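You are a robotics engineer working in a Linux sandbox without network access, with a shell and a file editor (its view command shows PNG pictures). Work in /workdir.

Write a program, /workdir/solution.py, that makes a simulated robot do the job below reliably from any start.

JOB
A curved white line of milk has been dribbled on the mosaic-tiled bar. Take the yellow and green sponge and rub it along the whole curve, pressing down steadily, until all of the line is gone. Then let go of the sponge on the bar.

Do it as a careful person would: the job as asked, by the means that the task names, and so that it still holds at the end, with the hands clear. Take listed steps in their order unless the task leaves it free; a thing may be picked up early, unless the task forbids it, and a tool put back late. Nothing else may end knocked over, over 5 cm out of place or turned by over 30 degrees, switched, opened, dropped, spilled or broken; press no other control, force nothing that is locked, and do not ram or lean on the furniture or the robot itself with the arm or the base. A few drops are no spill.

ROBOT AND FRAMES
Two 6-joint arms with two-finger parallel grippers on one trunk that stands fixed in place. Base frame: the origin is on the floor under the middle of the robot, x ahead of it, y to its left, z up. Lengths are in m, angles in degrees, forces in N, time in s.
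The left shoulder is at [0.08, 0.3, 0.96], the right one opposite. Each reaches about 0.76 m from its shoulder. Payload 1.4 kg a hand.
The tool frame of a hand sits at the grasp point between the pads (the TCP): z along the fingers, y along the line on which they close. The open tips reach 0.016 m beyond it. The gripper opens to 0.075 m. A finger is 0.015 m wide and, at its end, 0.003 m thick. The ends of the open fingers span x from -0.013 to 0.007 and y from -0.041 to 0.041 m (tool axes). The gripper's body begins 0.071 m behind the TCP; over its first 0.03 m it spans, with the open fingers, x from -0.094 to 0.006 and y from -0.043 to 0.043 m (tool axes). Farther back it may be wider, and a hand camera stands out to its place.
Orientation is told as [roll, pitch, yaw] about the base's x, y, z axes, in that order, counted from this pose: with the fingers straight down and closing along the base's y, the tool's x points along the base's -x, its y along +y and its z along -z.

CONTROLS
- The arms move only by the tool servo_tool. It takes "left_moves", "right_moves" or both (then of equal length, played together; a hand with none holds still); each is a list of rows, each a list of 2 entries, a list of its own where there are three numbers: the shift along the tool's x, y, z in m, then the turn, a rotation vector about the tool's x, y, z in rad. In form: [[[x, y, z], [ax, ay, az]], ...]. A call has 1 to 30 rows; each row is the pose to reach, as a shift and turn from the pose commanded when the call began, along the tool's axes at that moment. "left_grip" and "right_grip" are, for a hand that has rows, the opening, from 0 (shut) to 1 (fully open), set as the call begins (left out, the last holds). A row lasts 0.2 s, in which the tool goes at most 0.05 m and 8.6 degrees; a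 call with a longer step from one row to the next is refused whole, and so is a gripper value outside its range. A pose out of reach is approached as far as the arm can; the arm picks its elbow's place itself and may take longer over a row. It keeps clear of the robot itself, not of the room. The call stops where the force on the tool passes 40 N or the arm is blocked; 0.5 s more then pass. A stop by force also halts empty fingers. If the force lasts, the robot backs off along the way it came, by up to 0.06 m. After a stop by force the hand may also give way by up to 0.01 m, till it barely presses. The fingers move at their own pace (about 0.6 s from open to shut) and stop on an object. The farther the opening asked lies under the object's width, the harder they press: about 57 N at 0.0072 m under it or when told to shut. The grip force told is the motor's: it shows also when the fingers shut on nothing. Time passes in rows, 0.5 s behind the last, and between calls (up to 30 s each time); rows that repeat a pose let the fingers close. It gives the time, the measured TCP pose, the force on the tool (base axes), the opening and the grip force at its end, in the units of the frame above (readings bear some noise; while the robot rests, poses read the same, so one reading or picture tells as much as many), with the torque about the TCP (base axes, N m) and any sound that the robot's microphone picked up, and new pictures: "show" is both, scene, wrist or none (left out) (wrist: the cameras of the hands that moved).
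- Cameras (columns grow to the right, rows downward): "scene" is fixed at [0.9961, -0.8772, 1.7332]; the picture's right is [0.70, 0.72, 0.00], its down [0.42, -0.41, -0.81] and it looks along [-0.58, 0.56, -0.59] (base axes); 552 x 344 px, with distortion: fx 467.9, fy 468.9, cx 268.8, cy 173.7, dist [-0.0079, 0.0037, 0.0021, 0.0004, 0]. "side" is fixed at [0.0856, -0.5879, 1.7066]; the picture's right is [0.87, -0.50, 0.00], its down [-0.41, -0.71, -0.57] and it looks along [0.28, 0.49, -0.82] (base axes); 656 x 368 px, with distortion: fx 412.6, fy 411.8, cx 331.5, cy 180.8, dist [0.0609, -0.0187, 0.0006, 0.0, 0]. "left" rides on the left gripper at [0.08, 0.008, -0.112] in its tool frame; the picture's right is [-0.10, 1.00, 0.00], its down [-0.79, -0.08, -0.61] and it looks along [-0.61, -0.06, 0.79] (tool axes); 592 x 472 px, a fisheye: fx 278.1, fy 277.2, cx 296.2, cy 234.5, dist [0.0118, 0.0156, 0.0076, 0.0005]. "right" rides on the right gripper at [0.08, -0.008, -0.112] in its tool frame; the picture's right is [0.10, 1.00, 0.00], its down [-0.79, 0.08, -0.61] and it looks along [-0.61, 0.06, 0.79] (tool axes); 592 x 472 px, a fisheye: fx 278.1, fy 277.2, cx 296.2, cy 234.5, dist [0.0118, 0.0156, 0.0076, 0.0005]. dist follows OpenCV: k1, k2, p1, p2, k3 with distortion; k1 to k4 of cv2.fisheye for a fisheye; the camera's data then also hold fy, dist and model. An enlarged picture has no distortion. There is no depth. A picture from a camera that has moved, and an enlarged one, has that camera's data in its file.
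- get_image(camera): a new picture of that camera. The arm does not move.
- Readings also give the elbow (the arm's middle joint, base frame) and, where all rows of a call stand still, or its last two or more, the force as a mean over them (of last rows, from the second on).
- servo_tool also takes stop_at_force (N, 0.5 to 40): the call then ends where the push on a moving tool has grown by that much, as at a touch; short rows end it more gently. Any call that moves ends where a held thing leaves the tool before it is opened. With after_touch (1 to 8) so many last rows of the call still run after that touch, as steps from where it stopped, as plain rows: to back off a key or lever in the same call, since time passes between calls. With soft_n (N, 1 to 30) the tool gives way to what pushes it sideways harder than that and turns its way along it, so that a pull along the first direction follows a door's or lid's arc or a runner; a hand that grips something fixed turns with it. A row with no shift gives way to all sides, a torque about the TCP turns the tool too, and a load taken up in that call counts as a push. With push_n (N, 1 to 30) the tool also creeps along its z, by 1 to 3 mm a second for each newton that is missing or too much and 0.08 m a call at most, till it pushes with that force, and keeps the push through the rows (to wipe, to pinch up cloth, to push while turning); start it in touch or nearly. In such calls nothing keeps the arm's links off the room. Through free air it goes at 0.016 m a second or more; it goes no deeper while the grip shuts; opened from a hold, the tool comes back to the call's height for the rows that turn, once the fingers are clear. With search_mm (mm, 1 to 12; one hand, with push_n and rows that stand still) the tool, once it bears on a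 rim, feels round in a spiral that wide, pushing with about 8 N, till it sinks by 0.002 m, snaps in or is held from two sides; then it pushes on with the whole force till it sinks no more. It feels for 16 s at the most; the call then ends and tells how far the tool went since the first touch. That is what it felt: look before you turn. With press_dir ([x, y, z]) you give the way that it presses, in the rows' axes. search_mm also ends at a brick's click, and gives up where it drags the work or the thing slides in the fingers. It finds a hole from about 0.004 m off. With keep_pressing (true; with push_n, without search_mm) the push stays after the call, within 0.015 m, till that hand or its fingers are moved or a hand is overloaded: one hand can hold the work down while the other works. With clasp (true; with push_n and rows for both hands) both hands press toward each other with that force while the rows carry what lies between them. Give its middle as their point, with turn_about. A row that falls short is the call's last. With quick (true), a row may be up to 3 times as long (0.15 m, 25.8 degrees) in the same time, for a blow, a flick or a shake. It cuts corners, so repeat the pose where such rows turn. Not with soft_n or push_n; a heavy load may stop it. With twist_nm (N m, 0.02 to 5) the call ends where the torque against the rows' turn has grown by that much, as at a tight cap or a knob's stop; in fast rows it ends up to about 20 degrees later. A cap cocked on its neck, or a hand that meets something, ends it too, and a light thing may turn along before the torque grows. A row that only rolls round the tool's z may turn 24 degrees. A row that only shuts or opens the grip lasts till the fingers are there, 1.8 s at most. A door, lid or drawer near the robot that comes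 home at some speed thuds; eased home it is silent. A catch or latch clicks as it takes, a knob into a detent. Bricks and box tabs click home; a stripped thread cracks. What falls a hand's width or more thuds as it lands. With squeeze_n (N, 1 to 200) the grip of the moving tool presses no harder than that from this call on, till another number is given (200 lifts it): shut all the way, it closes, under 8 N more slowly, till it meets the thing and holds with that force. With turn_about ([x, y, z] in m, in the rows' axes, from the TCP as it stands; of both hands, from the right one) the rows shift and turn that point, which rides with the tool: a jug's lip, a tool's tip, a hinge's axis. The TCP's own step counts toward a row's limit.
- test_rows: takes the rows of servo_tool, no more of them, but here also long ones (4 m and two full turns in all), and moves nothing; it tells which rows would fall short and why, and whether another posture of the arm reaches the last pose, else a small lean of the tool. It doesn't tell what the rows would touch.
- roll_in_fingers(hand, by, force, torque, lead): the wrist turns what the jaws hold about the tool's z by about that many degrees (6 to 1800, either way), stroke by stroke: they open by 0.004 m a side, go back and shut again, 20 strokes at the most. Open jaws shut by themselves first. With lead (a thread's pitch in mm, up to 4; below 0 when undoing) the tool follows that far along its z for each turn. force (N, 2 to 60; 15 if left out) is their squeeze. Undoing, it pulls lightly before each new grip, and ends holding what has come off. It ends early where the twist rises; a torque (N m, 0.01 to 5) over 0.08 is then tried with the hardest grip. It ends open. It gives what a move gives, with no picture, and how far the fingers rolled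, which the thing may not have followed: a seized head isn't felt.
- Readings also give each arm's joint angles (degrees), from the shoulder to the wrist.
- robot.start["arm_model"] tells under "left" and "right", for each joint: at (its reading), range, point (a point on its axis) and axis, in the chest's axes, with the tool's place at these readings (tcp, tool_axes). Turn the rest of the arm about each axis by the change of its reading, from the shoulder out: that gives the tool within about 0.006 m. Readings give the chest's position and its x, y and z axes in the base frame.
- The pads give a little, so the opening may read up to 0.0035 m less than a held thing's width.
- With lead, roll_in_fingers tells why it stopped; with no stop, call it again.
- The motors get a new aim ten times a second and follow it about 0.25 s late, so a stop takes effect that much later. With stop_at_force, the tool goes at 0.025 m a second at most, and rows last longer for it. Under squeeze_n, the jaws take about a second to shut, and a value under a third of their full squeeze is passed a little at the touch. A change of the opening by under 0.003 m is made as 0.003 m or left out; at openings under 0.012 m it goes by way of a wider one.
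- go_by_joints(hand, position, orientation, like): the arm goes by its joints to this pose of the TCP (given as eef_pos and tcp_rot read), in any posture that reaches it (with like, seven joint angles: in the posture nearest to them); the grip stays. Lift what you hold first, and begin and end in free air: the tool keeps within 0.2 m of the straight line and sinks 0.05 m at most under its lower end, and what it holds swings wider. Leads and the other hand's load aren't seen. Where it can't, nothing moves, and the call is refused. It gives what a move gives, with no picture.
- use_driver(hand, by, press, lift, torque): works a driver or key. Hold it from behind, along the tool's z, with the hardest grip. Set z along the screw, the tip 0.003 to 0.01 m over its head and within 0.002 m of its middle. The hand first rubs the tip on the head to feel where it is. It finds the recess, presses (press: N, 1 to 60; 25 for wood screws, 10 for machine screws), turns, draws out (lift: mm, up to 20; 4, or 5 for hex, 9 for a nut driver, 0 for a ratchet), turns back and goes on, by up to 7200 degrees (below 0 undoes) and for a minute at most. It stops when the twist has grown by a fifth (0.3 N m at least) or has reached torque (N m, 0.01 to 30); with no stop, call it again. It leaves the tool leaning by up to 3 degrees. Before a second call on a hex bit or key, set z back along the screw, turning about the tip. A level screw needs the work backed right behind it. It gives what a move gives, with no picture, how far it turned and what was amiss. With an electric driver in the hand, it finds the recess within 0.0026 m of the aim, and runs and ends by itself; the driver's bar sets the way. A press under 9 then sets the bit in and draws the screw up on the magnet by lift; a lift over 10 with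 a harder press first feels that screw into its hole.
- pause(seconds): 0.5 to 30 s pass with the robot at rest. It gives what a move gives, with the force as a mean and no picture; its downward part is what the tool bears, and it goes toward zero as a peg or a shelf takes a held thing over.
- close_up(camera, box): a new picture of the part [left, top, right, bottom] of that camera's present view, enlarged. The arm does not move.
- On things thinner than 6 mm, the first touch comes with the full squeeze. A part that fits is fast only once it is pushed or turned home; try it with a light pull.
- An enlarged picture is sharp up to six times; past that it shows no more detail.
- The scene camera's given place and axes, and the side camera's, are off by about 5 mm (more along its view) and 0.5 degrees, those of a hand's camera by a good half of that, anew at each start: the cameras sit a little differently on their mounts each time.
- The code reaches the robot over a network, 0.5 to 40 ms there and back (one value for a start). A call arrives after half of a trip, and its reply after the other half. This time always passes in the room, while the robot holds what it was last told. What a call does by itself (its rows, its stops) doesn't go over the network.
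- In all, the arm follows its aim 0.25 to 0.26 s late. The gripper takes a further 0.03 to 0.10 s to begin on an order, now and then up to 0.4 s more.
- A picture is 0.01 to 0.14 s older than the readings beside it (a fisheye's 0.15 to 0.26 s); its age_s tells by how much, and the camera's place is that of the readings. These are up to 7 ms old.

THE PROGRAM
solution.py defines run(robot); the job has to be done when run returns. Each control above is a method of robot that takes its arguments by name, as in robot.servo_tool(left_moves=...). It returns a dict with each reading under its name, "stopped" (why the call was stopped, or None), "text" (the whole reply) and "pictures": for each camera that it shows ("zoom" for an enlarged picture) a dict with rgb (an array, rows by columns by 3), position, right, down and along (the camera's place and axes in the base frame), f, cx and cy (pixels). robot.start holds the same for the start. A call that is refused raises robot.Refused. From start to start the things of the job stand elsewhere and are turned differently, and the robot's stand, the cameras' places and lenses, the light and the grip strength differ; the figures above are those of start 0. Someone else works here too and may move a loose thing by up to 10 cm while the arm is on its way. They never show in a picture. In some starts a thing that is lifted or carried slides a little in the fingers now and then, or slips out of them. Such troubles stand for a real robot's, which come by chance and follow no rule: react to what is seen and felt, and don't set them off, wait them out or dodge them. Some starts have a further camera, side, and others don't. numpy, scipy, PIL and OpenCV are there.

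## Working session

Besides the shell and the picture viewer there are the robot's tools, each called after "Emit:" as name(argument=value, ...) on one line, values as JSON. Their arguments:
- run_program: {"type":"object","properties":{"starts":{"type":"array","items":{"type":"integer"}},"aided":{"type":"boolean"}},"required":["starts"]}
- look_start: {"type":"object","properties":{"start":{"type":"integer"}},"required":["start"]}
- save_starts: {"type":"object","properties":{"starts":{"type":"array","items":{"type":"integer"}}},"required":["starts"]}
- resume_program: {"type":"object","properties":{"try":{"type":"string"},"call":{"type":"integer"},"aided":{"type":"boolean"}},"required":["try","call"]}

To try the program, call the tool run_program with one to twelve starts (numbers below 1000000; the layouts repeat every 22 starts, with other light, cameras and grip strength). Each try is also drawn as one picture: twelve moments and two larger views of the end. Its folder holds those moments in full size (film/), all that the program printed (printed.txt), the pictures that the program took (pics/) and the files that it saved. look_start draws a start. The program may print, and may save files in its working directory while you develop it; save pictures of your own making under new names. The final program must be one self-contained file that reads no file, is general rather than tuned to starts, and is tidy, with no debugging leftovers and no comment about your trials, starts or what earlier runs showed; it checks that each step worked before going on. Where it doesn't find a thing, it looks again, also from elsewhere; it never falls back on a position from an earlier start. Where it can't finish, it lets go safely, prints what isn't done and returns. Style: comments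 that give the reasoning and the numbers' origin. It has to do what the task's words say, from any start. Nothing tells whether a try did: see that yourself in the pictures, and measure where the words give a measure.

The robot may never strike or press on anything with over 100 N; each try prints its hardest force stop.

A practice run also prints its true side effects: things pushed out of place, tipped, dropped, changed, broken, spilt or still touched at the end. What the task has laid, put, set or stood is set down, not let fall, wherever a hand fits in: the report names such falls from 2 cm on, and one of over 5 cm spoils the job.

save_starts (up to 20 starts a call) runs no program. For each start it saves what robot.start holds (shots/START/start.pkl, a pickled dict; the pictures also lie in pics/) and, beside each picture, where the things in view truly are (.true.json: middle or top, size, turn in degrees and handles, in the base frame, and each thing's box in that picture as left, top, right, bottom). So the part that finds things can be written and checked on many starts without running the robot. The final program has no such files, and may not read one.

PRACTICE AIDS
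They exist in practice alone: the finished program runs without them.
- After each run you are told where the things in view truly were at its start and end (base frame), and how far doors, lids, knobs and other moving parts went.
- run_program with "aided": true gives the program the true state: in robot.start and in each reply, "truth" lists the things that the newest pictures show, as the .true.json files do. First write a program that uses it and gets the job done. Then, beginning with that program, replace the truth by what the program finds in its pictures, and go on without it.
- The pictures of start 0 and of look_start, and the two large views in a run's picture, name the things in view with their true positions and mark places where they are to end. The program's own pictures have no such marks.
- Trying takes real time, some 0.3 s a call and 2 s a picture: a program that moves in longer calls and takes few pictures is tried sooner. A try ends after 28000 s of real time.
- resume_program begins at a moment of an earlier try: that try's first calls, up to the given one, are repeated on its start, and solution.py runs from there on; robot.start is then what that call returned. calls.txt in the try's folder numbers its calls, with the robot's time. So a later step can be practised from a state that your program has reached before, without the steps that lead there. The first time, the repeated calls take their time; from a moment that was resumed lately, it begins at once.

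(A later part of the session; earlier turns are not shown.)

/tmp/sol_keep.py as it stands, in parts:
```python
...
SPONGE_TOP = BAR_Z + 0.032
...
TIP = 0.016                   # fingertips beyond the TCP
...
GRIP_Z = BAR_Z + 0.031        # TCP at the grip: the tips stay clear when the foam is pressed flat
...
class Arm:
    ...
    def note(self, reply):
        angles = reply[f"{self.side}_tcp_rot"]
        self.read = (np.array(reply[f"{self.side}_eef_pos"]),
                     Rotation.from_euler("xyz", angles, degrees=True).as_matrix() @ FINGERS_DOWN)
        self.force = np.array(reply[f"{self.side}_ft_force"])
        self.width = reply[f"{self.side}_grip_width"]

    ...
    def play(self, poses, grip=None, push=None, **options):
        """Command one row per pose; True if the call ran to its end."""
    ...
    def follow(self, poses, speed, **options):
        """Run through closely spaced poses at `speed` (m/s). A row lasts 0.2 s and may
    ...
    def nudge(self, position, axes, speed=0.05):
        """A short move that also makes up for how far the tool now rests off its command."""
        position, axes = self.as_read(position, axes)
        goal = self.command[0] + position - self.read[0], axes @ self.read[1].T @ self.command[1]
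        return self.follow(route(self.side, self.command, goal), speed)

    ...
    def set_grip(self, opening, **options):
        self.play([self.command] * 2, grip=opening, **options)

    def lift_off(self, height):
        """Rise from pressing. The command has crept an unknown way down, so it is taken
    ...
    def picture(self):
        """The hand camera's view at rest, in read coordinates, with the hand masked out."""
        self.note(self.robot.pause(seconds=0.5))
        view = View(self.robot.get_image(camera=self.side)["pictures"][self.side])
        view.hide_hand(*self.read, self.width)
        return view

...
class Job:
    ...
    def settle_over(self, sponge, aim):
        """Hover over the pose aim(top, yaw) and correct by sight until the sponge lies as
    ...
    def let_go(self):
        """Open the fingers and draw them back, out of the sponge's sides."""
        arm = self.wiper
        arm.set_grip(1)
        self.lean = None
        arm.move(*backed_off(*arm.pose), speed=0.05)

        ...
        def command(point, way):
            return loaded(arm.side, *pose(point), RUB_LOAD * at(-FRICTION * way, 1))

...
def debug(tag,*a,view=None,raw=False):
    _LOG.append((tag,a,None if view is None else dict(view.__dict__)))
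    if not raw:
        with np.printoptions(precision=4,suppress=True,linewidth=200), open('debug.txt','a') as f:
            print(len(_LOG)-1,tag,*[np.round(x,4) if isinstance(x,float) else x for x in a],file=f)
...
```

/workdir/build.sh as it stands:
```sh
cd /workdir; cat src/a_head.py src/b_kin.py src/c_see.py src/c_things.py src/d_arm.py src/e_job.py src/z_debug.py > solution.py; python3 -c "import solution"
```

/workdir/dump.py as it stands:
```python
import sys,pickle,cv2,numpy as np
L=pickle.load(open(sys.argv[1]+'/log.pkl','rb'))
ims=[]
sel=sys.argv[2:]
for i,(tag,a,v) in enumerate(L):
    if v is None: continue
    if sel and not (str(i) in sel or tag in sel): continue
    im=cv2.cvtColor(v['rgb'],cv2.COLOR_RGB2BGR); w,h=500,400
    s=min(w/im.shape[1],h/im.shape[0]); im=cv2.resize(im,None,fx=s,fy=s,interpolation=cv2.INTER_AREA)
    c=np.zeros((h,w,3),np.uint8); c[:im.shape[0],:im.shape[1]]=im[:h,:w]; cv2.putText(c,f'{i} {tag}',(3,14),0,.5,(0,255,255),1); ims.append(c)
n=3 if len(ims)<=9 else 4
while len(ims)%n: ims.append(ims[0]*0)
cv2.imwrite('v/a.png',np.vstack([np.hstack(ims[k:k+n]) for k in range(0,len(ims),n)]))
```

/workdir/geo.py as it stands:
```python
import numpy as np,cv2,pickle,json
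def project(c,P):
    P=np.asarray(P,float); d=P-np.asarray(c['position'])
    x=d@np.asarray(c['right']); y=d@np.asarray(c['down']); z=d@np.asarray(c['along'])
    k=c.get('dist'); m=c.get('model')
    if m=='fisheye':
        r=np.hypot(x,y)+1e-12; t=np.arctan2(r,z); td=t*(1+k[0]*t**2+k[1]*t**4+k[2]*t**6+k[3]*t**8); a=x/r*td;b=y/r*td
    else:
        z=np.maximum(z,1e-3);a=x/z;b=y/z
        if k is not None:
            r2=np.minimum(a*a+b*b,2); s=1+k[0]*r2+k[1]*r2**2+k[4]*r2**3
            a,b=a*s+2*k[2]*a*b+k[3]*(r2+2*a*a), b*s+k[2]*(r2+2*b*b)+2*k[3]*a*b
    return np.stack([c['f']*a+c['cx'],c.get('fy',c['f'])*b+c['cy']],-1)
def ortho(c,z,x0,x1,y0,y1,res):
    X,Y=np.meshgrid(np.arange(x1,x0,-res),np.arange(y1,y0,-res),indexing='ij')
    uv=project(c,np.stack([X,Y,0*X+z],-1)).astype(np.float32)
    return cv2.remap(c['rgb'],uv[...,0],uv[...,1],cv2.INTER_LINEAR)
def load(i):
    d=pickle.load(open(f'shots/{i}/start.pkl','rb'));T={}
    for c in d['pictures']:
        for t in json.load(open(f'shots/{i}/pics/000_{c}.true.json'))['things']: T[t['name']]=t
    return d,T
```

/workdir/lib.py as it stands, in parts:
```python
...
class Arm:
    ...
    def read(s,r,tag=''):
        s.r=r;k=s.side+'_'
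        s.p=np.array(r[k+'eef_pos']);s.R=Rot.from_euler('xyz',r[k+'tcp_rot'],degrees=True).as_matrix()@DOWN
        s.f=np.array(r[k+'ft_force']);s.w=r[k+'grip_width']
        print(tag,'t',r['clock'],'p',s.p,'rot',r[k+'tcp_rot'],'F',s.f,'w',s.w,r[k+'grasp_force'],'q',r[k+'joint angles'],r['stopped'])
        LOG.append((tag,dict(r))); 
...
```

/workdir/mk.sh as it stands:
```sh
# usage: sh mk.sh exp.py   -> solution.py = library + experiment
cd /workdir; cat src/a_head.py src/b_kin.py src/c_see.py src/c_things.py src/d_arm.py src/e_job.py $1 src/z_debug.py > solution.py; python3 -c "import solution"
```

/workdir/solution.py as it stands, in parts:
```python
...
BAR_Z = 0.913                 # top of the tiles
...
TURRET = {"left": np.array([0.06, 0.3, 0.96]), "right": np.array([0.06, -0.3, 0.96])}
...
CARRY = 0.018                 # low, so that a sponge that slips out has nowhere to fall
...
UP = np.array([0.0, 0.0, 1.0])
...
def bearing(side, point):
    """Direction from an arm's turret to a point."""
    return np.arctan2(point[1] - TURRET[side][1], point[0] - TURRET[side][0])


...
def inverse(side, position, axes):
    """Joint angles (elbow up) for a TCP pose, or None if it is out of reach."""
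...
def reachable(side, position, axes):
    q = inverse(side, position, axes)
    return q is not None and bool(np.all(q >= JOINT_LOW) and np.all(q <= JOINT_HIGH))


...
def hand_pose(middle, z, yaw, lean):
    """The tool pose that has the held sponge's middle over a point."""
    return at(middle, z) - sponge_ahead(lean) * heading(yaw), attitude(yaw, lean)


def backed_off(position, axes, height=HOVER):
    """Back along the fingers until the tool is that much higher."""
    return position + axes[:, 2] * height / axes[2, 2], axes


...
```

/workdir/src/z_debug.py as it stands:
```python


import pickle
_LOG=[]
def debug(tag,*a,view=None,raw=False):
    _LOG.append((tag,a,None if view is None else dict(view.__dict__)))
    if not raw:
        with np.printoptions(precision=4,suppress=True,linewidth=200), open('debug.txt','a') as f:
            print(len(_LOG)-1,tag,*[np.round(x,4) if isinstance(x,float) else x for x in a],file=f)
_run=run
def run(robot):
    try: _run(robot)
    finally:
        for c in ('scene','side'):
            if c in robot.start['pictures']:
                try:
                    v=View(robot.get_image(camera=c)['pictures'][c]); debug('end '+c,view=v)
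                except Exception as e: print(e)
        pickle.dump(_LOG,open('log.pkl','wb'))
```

View /workdir/v/a.png

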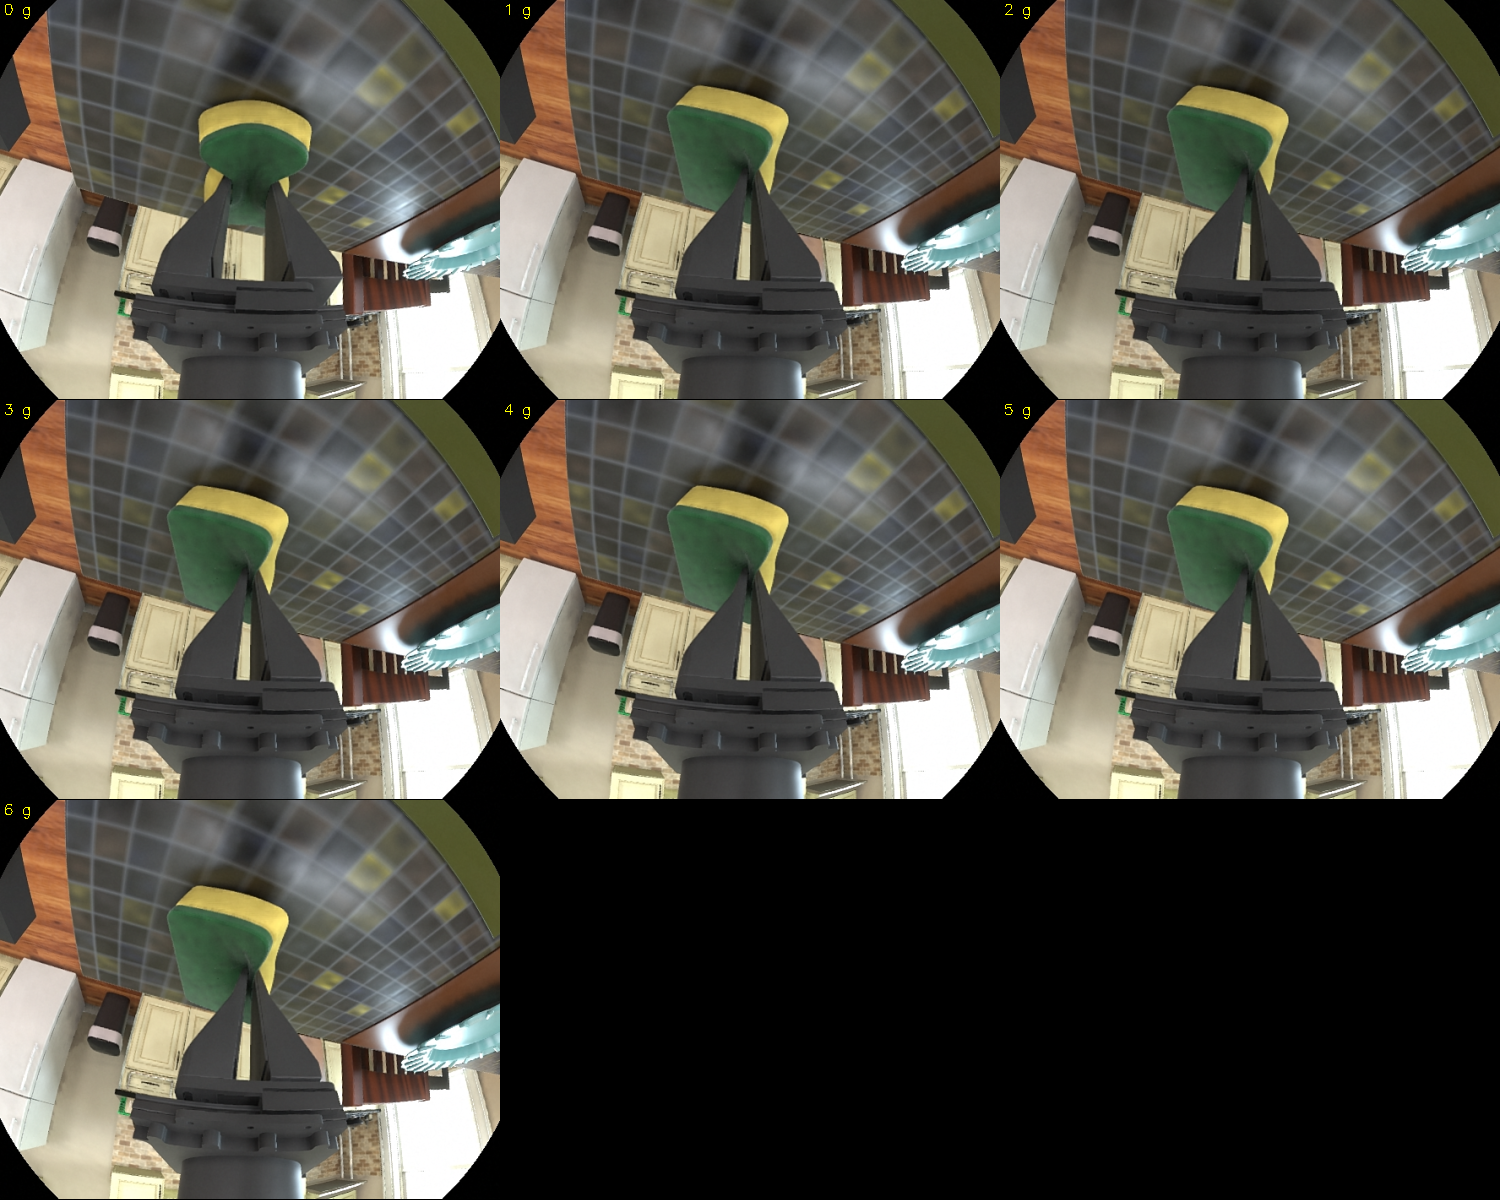

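```bash
cd /workdir; sh build.sh; cat > t5.py <<'E'
from solution import *
import solution as S
np.set_printoptions(precision=1,suppress=True,linewidth=200)
GZ=BAR_Z+0.025
for lean in (0,5,10,15,20,25,30,35,40,45):
    row=[]
    for rel in (0,30,45,60,70,80,90,100,110):
        ok=[]
        for r in np.arange(0.2,0.7,0.005):
            top=TURRET['right']+[r,0,0]
            p,a=hand_pose(top,GZ,np.radians(rel),np.radians(lean))
            if all(reachable('right',*q) for q in ((p,a),(p+CARRY*UP,a),backed_off(p,a,0.052))): ok.append(r)
        row.append('%.2f-%.3f'%(min(ok),max(ok)) if ok else '    --    ')
    print(lean,row)
top=TURRET['right']+[.435,0,0]
for lean in (20,25,45):
  for rel in (-76,-86):
    p,a=hand_pose(top,GZ,np.radians(rel),np.radians(lean))
    for q in ((p,a),backed_off(p,a)): print(lean,rel,np.degrees(inverse('right',*q)) if inverse('right',*q) is not None else None)
from geo import load
for i in range(22):
    d,T=load(i); s=T['sponge']; c=np.array(s['corners'])[:,:2]; e=max([c[1]-c[0],c[2]-c[1]],key=np.linalg.norm)
    P=np.array(s['centre']); b=bearing('right',P); rel=(np.degrees(np.arctan2(e[1],e[0])-b)+90)%180-90
    M=np.array(T['placemat']['centre']); line=M[:2]+np.array([(-0.08,-0.064),(-0.04,-0.10),(-0.035,-0.14),(-0.072,-0.176)])
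    print(i,np.round(P[:2],3).tolist(),'r %.3f rel %.0f'%(np.linalg.norm((P-TURRET['right'])[:2]),rel),'mat',M[:2].tolist(),'milk r %.3f'%np.linalg.norm(line-TURRET['right'][:2],axis=1).max())
E
python3 t5.py
```

```text
0 ['0.20-0.355', '0.20-0.360', '0.20-0.365', '0.20-0.375', '0.20-0.380', '0.20-0.385', '0.20-0.390', '0.20-0.400', '0.20-0.405']
5 ['0.20-0.405', '0.20-0.405', '0.20-0.405', '0.20-0.400', '0.20-0.395', '0.20-0.395', '0.20-0.390', '0.20-0.385', '0.20-0.380']
10 ['0.20-0.450', '0.20-0.445', '0.20-0.435', '0.20-0.425', '0.20-0.410', '0.20-0.400', '0.20-0.385', '0.20-0.365', '0.20-0.345']
15 ['0.20-0.490', '0.20-0.480', '0.20-0.465', '0.20-0.445', '0.20-0.425', '0.20-0.400', '0.20-0.375', '0.20-0.335', '    --    ']
20 ['0.20-0.520', '0.20-0.510', '0.20-0.490', '0.20-0.465', '0.20-0.435', '0.20-0.400', '0.20-0.355', '    --    ', '    --    ']
25 ['0.20-0.545', '0.20-0.535', '0.20-0.515', '0.20-0.480', '0.20-0.445', '0.20-0.400', '0.25-0.315', '    --    ', '    --    ']
30 ['0.20-0.570', '0.20-0.555', '0.20-0.535', '0.20-0.500', '0.20-0.455', '0.23-0.385', '    --    ', '    --    ', '    --    ']
35 ['0.20-0.595', '0.20-0.580', '0.20-0.555', '0.20-0.515', '0.22-0.460', '0.28-0.350', '    --    ', '    --    ', '    --    ']
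40 ['0.20-0.620', '0.20-0.600', '0.20-0.575', '0.21-0.530', '0.25-0.460', '    --    ', '    --    ', '    --    ', '    --    ']
45 ['0.20-0.645', '0.20-0.620', '0.21-0.590', '0.24-0.540', '0.29-0.450', '    --    ', '    --    ', '    --    ', '    --    ']
20 -76 [  2.9  35.4  52.9  73.9 -19.6  78.2]
20 -76 [  5.2  36.7  39.7  86.6 -19.8  80.6]
20 -86 [  2.9  37.8  49.   79.1 -20.   88.9]
20 -86 [  5.2  40.8  32.7  93.1 -20.   91.3]
25 -76 [  5.1  34.5  54.7  72.8 -24.7  80.2]
25 -76 [  8.1  35.8  41.6  86.  -24.9  83.5]
25 -86 [  5.2  38.1  48.9  79.8 -25.   91.3]
25 -86 [  8.1  41.7  31.7  94.7 -24.9  94.5]
45 -76 [ 13.7  34.6  59.2  72.1 -45.   89.6]
45 -76 [ 20.2  38.3  42.5  91.6 -44.7  98.8]
45 -86 [ 13.5  42.9  45.7  87.  -44.2 103.4]
45 -86 [ 19.6  54.4  14.2 112.6 -42.9 111.5]
0 [0.49, -0.244] r 0.434 rel -77 mat [0.495, 0.107] milk r 0.500
1 [0.627, -0.196] r 0.576 rel -83 mat [0.645, 0.157] milk r 0.652
2 [0.594, -0.261] r 0.535 rel -43 mat [0.495, 0.157] milk r 0.532
3 [0.451, -0.287] r 0.391 rel 56 mat [0.495, 0.057] milk r 0.471
4 [0.553, -0.332] r 0.494 rel 17 mat [0.545, 0.107] milk r 0.541
5 [0.571, -0.225] r 0.516 rel 24 mat [0.545, 0.157] milk r 0.571
6 [0.421, -0.213] r 0.371 rel -31 mat [0.495, 0.057] milk r 0.471
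7 [0.434, -0.176] r 0.394 rel -7 mat [0.495, 0.107] milk r 0.500
8 [0.532, -0.261] r 0.474 rel 11 mat [0.495, 0.107] milk r 0.500
9 [0.634, -0.136] r 0.597 rel -85 mat [0.545, 0.257] milk r 0.638
10 [0.609, -0.318] r 0.549 rel 75 mat [0.495, 0.107] milk r 0.500
11 [0.425, -0.203] r 0.378 rel 85 mat [0.495, 0.107] milk r 0.500
12 [0.584, -0.277] r 0.525 rel -29 mat [0.495, 0.107] milk r 0.500
13 [0.623, -0.32] r 0.563 rel 78 mat [0.495, 0.057] milk r 0.471
14 [0.56, -0.071] r 0.550 rel -67 mat [0.495, 0.207] milk r 0.568
15 [0.634, -0.322] r 0.574 rel 65 mat [0.545, 0.057] milk r 0.514
16 [0.553, -0.024] r 0.565 rel -78 mat [0.545, 0.257] milk r 0.638
17 [0.621, -0.293] r 0.561 rel 78 mat [0.495, 0.107] milk r 0.500
18 [0.522, -0.317] r 0.462 rel 20 mat [0.545, 0.057] milk r 0.514
19 [0.525, -0.312] r 0.465 rel -11 mat [0.495, 0.107] milk r 0.500
20 [0.544, -0.268] r 0.485 rel 17 mat [0.495, 0.107] milk r 0.500
21 [0.523, -0.259] r 0.465 rel -38 mat [0.545, 0.107] milk r 0.541
```

```bash
cd /workdir; cat > x2.py <<'E'


def run(robot):
    job=Job(robot); a=job.wiper
    sponge=(np.array([.465,-.24,.945]),1.93)
    np.set_printoptions(precision=4,suppress=True)
    for d,s in [(0.007,18),(0.007,10),(0.011,10),(0.004,12)]:
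        lean=np.radians(20); way=None
        def aim(top,yaw):
            y=yaw if np.cos(yaw+1.2)>0 else yaw+np.pi
            return hand_pose(top,top[2]+GRIP_Z-SPONGE_TOP,y,lean)
        sponge,pose=job.settle_over(sponge,aim)
        if pose is None: print('lost'); return
        a.nudge(pose[0]-0.004*UP,pose[1]); print('near',a.read[0],'est',a.pose[0][2],a.force)
        c=a.command; r0=a.read
        a.play([a.command]*8,push=3); print('touch',a.read[0],a.force, 'true est tip',a.pose[0][2]-TIP*np.cos(lean)-BAR_Z)
        a.play([a.command]*4,push=3); print('touch',a.read[0],a.force)
        z0=a.read[0][2]
        for k in range(5):
            miss=z0+d-a.read[0][2]
            if abs(miss)<0.0012: break
            a.follow([(a.command[0]+miss*UP,a.command[1])],0.05); print('  up',a.read[0]-[0,0,z0],a.force)
        debug('x',view=a.picture())
        a.set_grip(0,squeeze_n=s); print(d,s,'grip',a.width,a.read[0][2]-z0)
        base=a.read; a.command=a.read
        a.follow([(base[0]+0.02*UP,base[1])],0.05); a.note(robot.pause(seconds=3)); debug('x',view=a.picture()); print('lifted',a.width)
        a.follow([(base[0]+0.002*UP,base[1])],0.05)
        a.play([a.command]*8,push=5); print('pressed',a.read[0][2]-z0,a.force,a.width)
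        for dy in (0.06,-0.06,0.06,-0.06,0.025):
            a.follow([(base[0]+[0,dy,0.002],base[1])],0.05,push=5); print('  rub',a.read[0]-[0,0,z0],a.force,a.width)
            if dy==-0.06: last=a.picture()
        debug('x',view=last)
        a.follow([(base[0]+[0,0,0.002],base[1])],0.05)
        a.lift_off(0.02); print('off',a.width)
        a.follow([(base[0],base[1])],0.05)
        job.let_go()
E
sh mk.sh x2.py
```

```text
(no output)
```

Emit:
resume_program(try="009_start0", call=23)

```text
start 0: the program ran to its end; ended at 219 s after 141 calls; force stops 0; side effects: none; picture: runs/012_start0/film.png
truly, at the start (base frame, m): sponge middle [0.49, -0.244, 0.929]; placemat middle [0.495, 0.107, 0.914], turned -90.0 degrees; mug middle [0.129, 0.607, 0.961], turned -130.0 degrees
truly, at the end (base frame, m): sponge middle [0.472, -0.247, 0.929]; placemat middle [0.495, 0.107, 0.914], turned -90.0 degrees; mug middle [0.129, 0.607, 0.961], turned -130.0 degrees
0.4746 -0.2027  0.0044] [-4.4 -7.9  7.3] 0.0252
  rub [ 0.4806 -0.2731  0.0082] [3.  5.6 9.6] 0.0252
  rub [ 0.4779 -0.2363  0.0047] [-7.5 -6.8  6. ] 0.0252
off 0.0248
near [ 0.466  -0.2326  0.9418] est 0.9409289906713678 [4.4 1.4 2.1]
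touch [ 0.4653 -0.2325  0.9308] [4.7 1.4 4.4] true est tip 0.0018939087387932485
touch [ 0.4653 -0.2324  0.9305] [4.3 0.4 5.4]
  up [ 0.465  -0.2324  0.0003] [-3.  -0.9 -1.3]
  up [ 0.464  -0.2326  0.0056] [-5.5 -0.6 -3.2]
  up [ 0.4633 -0.2328  0.0059] [-2.5 -1.1 -2.1]
0.007 10 grip 0.0474 0.008099999999999996
lifted 0.0444
pressed 0.0050000000000000044 [4.6 0.9 4.7] 0.0448
  rub [ 0.4664 -0.1957  0.0016] [-5.9 -6.6  5.6] 0.0448
  rub [ 0.4768 -0.2751  0.0024] [5.2 4.6 8.2] 0.0448
  rub [ 0.4743 -0.2102 -0.0021] [-4.3 -8.6  6.5] 0.0448
  rub [ 0.4769 -0.26    0.0027] [ 3.6  5.5 10.2] 0.0448
  rub [ 0.4752 -0.2387 -0.0015] [-4.6 -7.8  6.9] 0.0448
off 0.0444
near [ 0.4644 -0.2308  0.9422] est 0.941491519969787 [4.6 1.1 1.4]
touch [ 0.4646 -0.2307  0.9303] [0.5 0.9 3.9] true est tip 0.0015564380372123932
touch [ 0.4648 -0.2309  0.9301] [2.9 1.4 5.5]
  up [ 0.4636 -0.231   0.0033] [-1.4 -0.7  0.2]
  up [ 0.4625 -0.2314  0.0083] [-3.8 -0.6 -2. ]
  up [ 0.4638 -0.231   0.0129] [-3.6 -0.8 -1.8]
  up [ 0.4643 -0.2308  0.0129] [-2.9 -0.5  0. ]
  up [ 0.4644 -0.2311  0.0127] [0.9 0.6 0.9]
0.011 10 grip 0.0422 0.012599999999999945
lifted 0.0392
pressed 0.010699999999999932 [3.8 1.6 6.1] 0.0392
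  rub [ 0.4676 -0.1979  0.0056] [-8.8 -8.3  4.1] 0.0396
  rub [ 0.4767 -0.2742  0.0078] [1.9 3.9 7.1] 0.0392
  rub [ 0.4737 -0.2035  0.003 ] [-4.6 -6.8  8.1] 0.0396
  rub [ 0.4798 -0.2725  0.0067] [2.3 5.5 7.7] 0.0396
  rub [ 0.477  -0.2352  0.0031] [-3.1 -5.4  6.9] 0.0396
off 0.0392
near [ 0.4682 -0.233   0.9429] est 0.9422251290704001 [2.4 1.8 2.5]
touch [ 0.4679 -0.2326  0.9303] [3.4 1.4 4.9] true est tip 0.0015900471378256231
touch [ 0.4679 -0.2325  0.9302] [5.6 1.9 6.1]
  up [ 0.4677 -0.2328  0.0003] [3.7 1.9 3.3]
  up [ 0.4675 -0.2324  0.0004] [-2.9 -0.9 -0.9]
  up [ 0.4657 -0.233   0.0019] [-2.7 -0.5 -2. ]
  up [ 0.4663 -0.2326  0.0044] [-4.9 -0.8 -1.2]
0.004 12 grip 0.0444 0.005599999999999938
lifted 0.0418
pressed 0.0036999999999999256 [2.5 1.7 5. ] 0.0418
  rub [ 0.4699 -0.1966 -0.0004] [-6.9 -6.5  5.1] 0.0422
  rub [ 0.4761 -0.2633  0.0024] [3.1 4.4 8.6] 0.0418
  rub [ 0.4759 -0.2139 -0.002 ] [-4.8 -8.5  7.5] 0.0422
  rub [ 0.4779 -0.261   0.0029] [4.1 6.7 7.9] 0.0418
  rub [ 0.4767 -0.2422 -0.0012] [-4.5 -7.8  8. ] 0.0422
off 0.0418
```

```bash
cd /workdir; head -16 runs/012_start0/printed.txt; grep -E "hover|look" runs/012_start0/debug.txt; sed -i 's/n=3 if len(ims)<=9 else 4/n=3 if len(ims)<=12 else 4/' dump.py; python3 dump.py runs/012_start0 x
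```

```text
near [ 0.4635 -0.2336  0.9382] est 0.9379384865956756 [5.7 2.3 1.9]
touch [ 0.4643 -0.234   0.931 ] [5.8 2.5 4.5] true est tip 0.002703404663101039
touch [ 0.4643 -0.2341  0.9307] [4.8 1.2 5.5]
  up [ 0.4633 -0.2334  0.0003] [ 1.4 -0.1 -0.1]
  up [ 0.4619 -0.234   0.0051] [-4.1  0.1 -3.4]
  up [ 0.4632 -0.2339  0.0084] [-3.9 -0.4 -1.7]
  up [ 0.4633 -0.234   0.0084] [-4.2 -1.6 -1.1]
  up [ 0.4633 -0.234   0.0084] [-2.3  0.5  0.1]
0.007 18 grip 0.0259 0.0121
lifted 0.0248
pressed 0.010299999999999976 [3.6 1.8 6.7] 0.0252
  rub [ 0.4679 -0.198   0.0071] [-5.3 -6.6  4.5] 0.0252
  rub [ 0.4778 -0.2757  0.0092] [2.5 4.3 8. ] 0.0252
  rub [ 0.4746 -0.2027  0.0044] [-4.4 -7.9  7.3] 0.0252
  rub [ 0.4806 -0.2731  0.0082] [3.  5.6 9.6] 0.0252
  rub [ 0.4779 -0.2363  0.0047] [-7.5 -6.8  6. ] 0.0252
0 look right [-2.2396  0.8937 -0.1297] -0.0003 0.4153
2 hover (array([ 0.4652, -0.2392,  0.9482]), np.float64(1.9327602978561396)) [-0.0008 -0.0004 -0.0035] 2.5632
6 look right [-2.0675  0.7777  0.1185] -0.0009 0.4001
8 hover (array([ 0.4675, -0.2399,  0.9482]), np.float64(1.9373036772442755)) [-0.0031  0.0015  0.0019] 0.4565
12 look right [-2.5942  0.7669 -0.114 ] -0.0007 0.3988
14 hover (array([ 0.4666, -0.2387,  0.9492]), np.float64(-1.241366654414707)) [-0.0006  0.0001  0.0005] 2.4502
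18 look right [-2.3028  0.9193  0.1411] -0.0007 0.3994
20 hover (array([ 0.4677, -0.2411,  0.9487]), np.float64(1.8943781868235827)) [-0.0035  0.0015  0.0018] 1.1492
```

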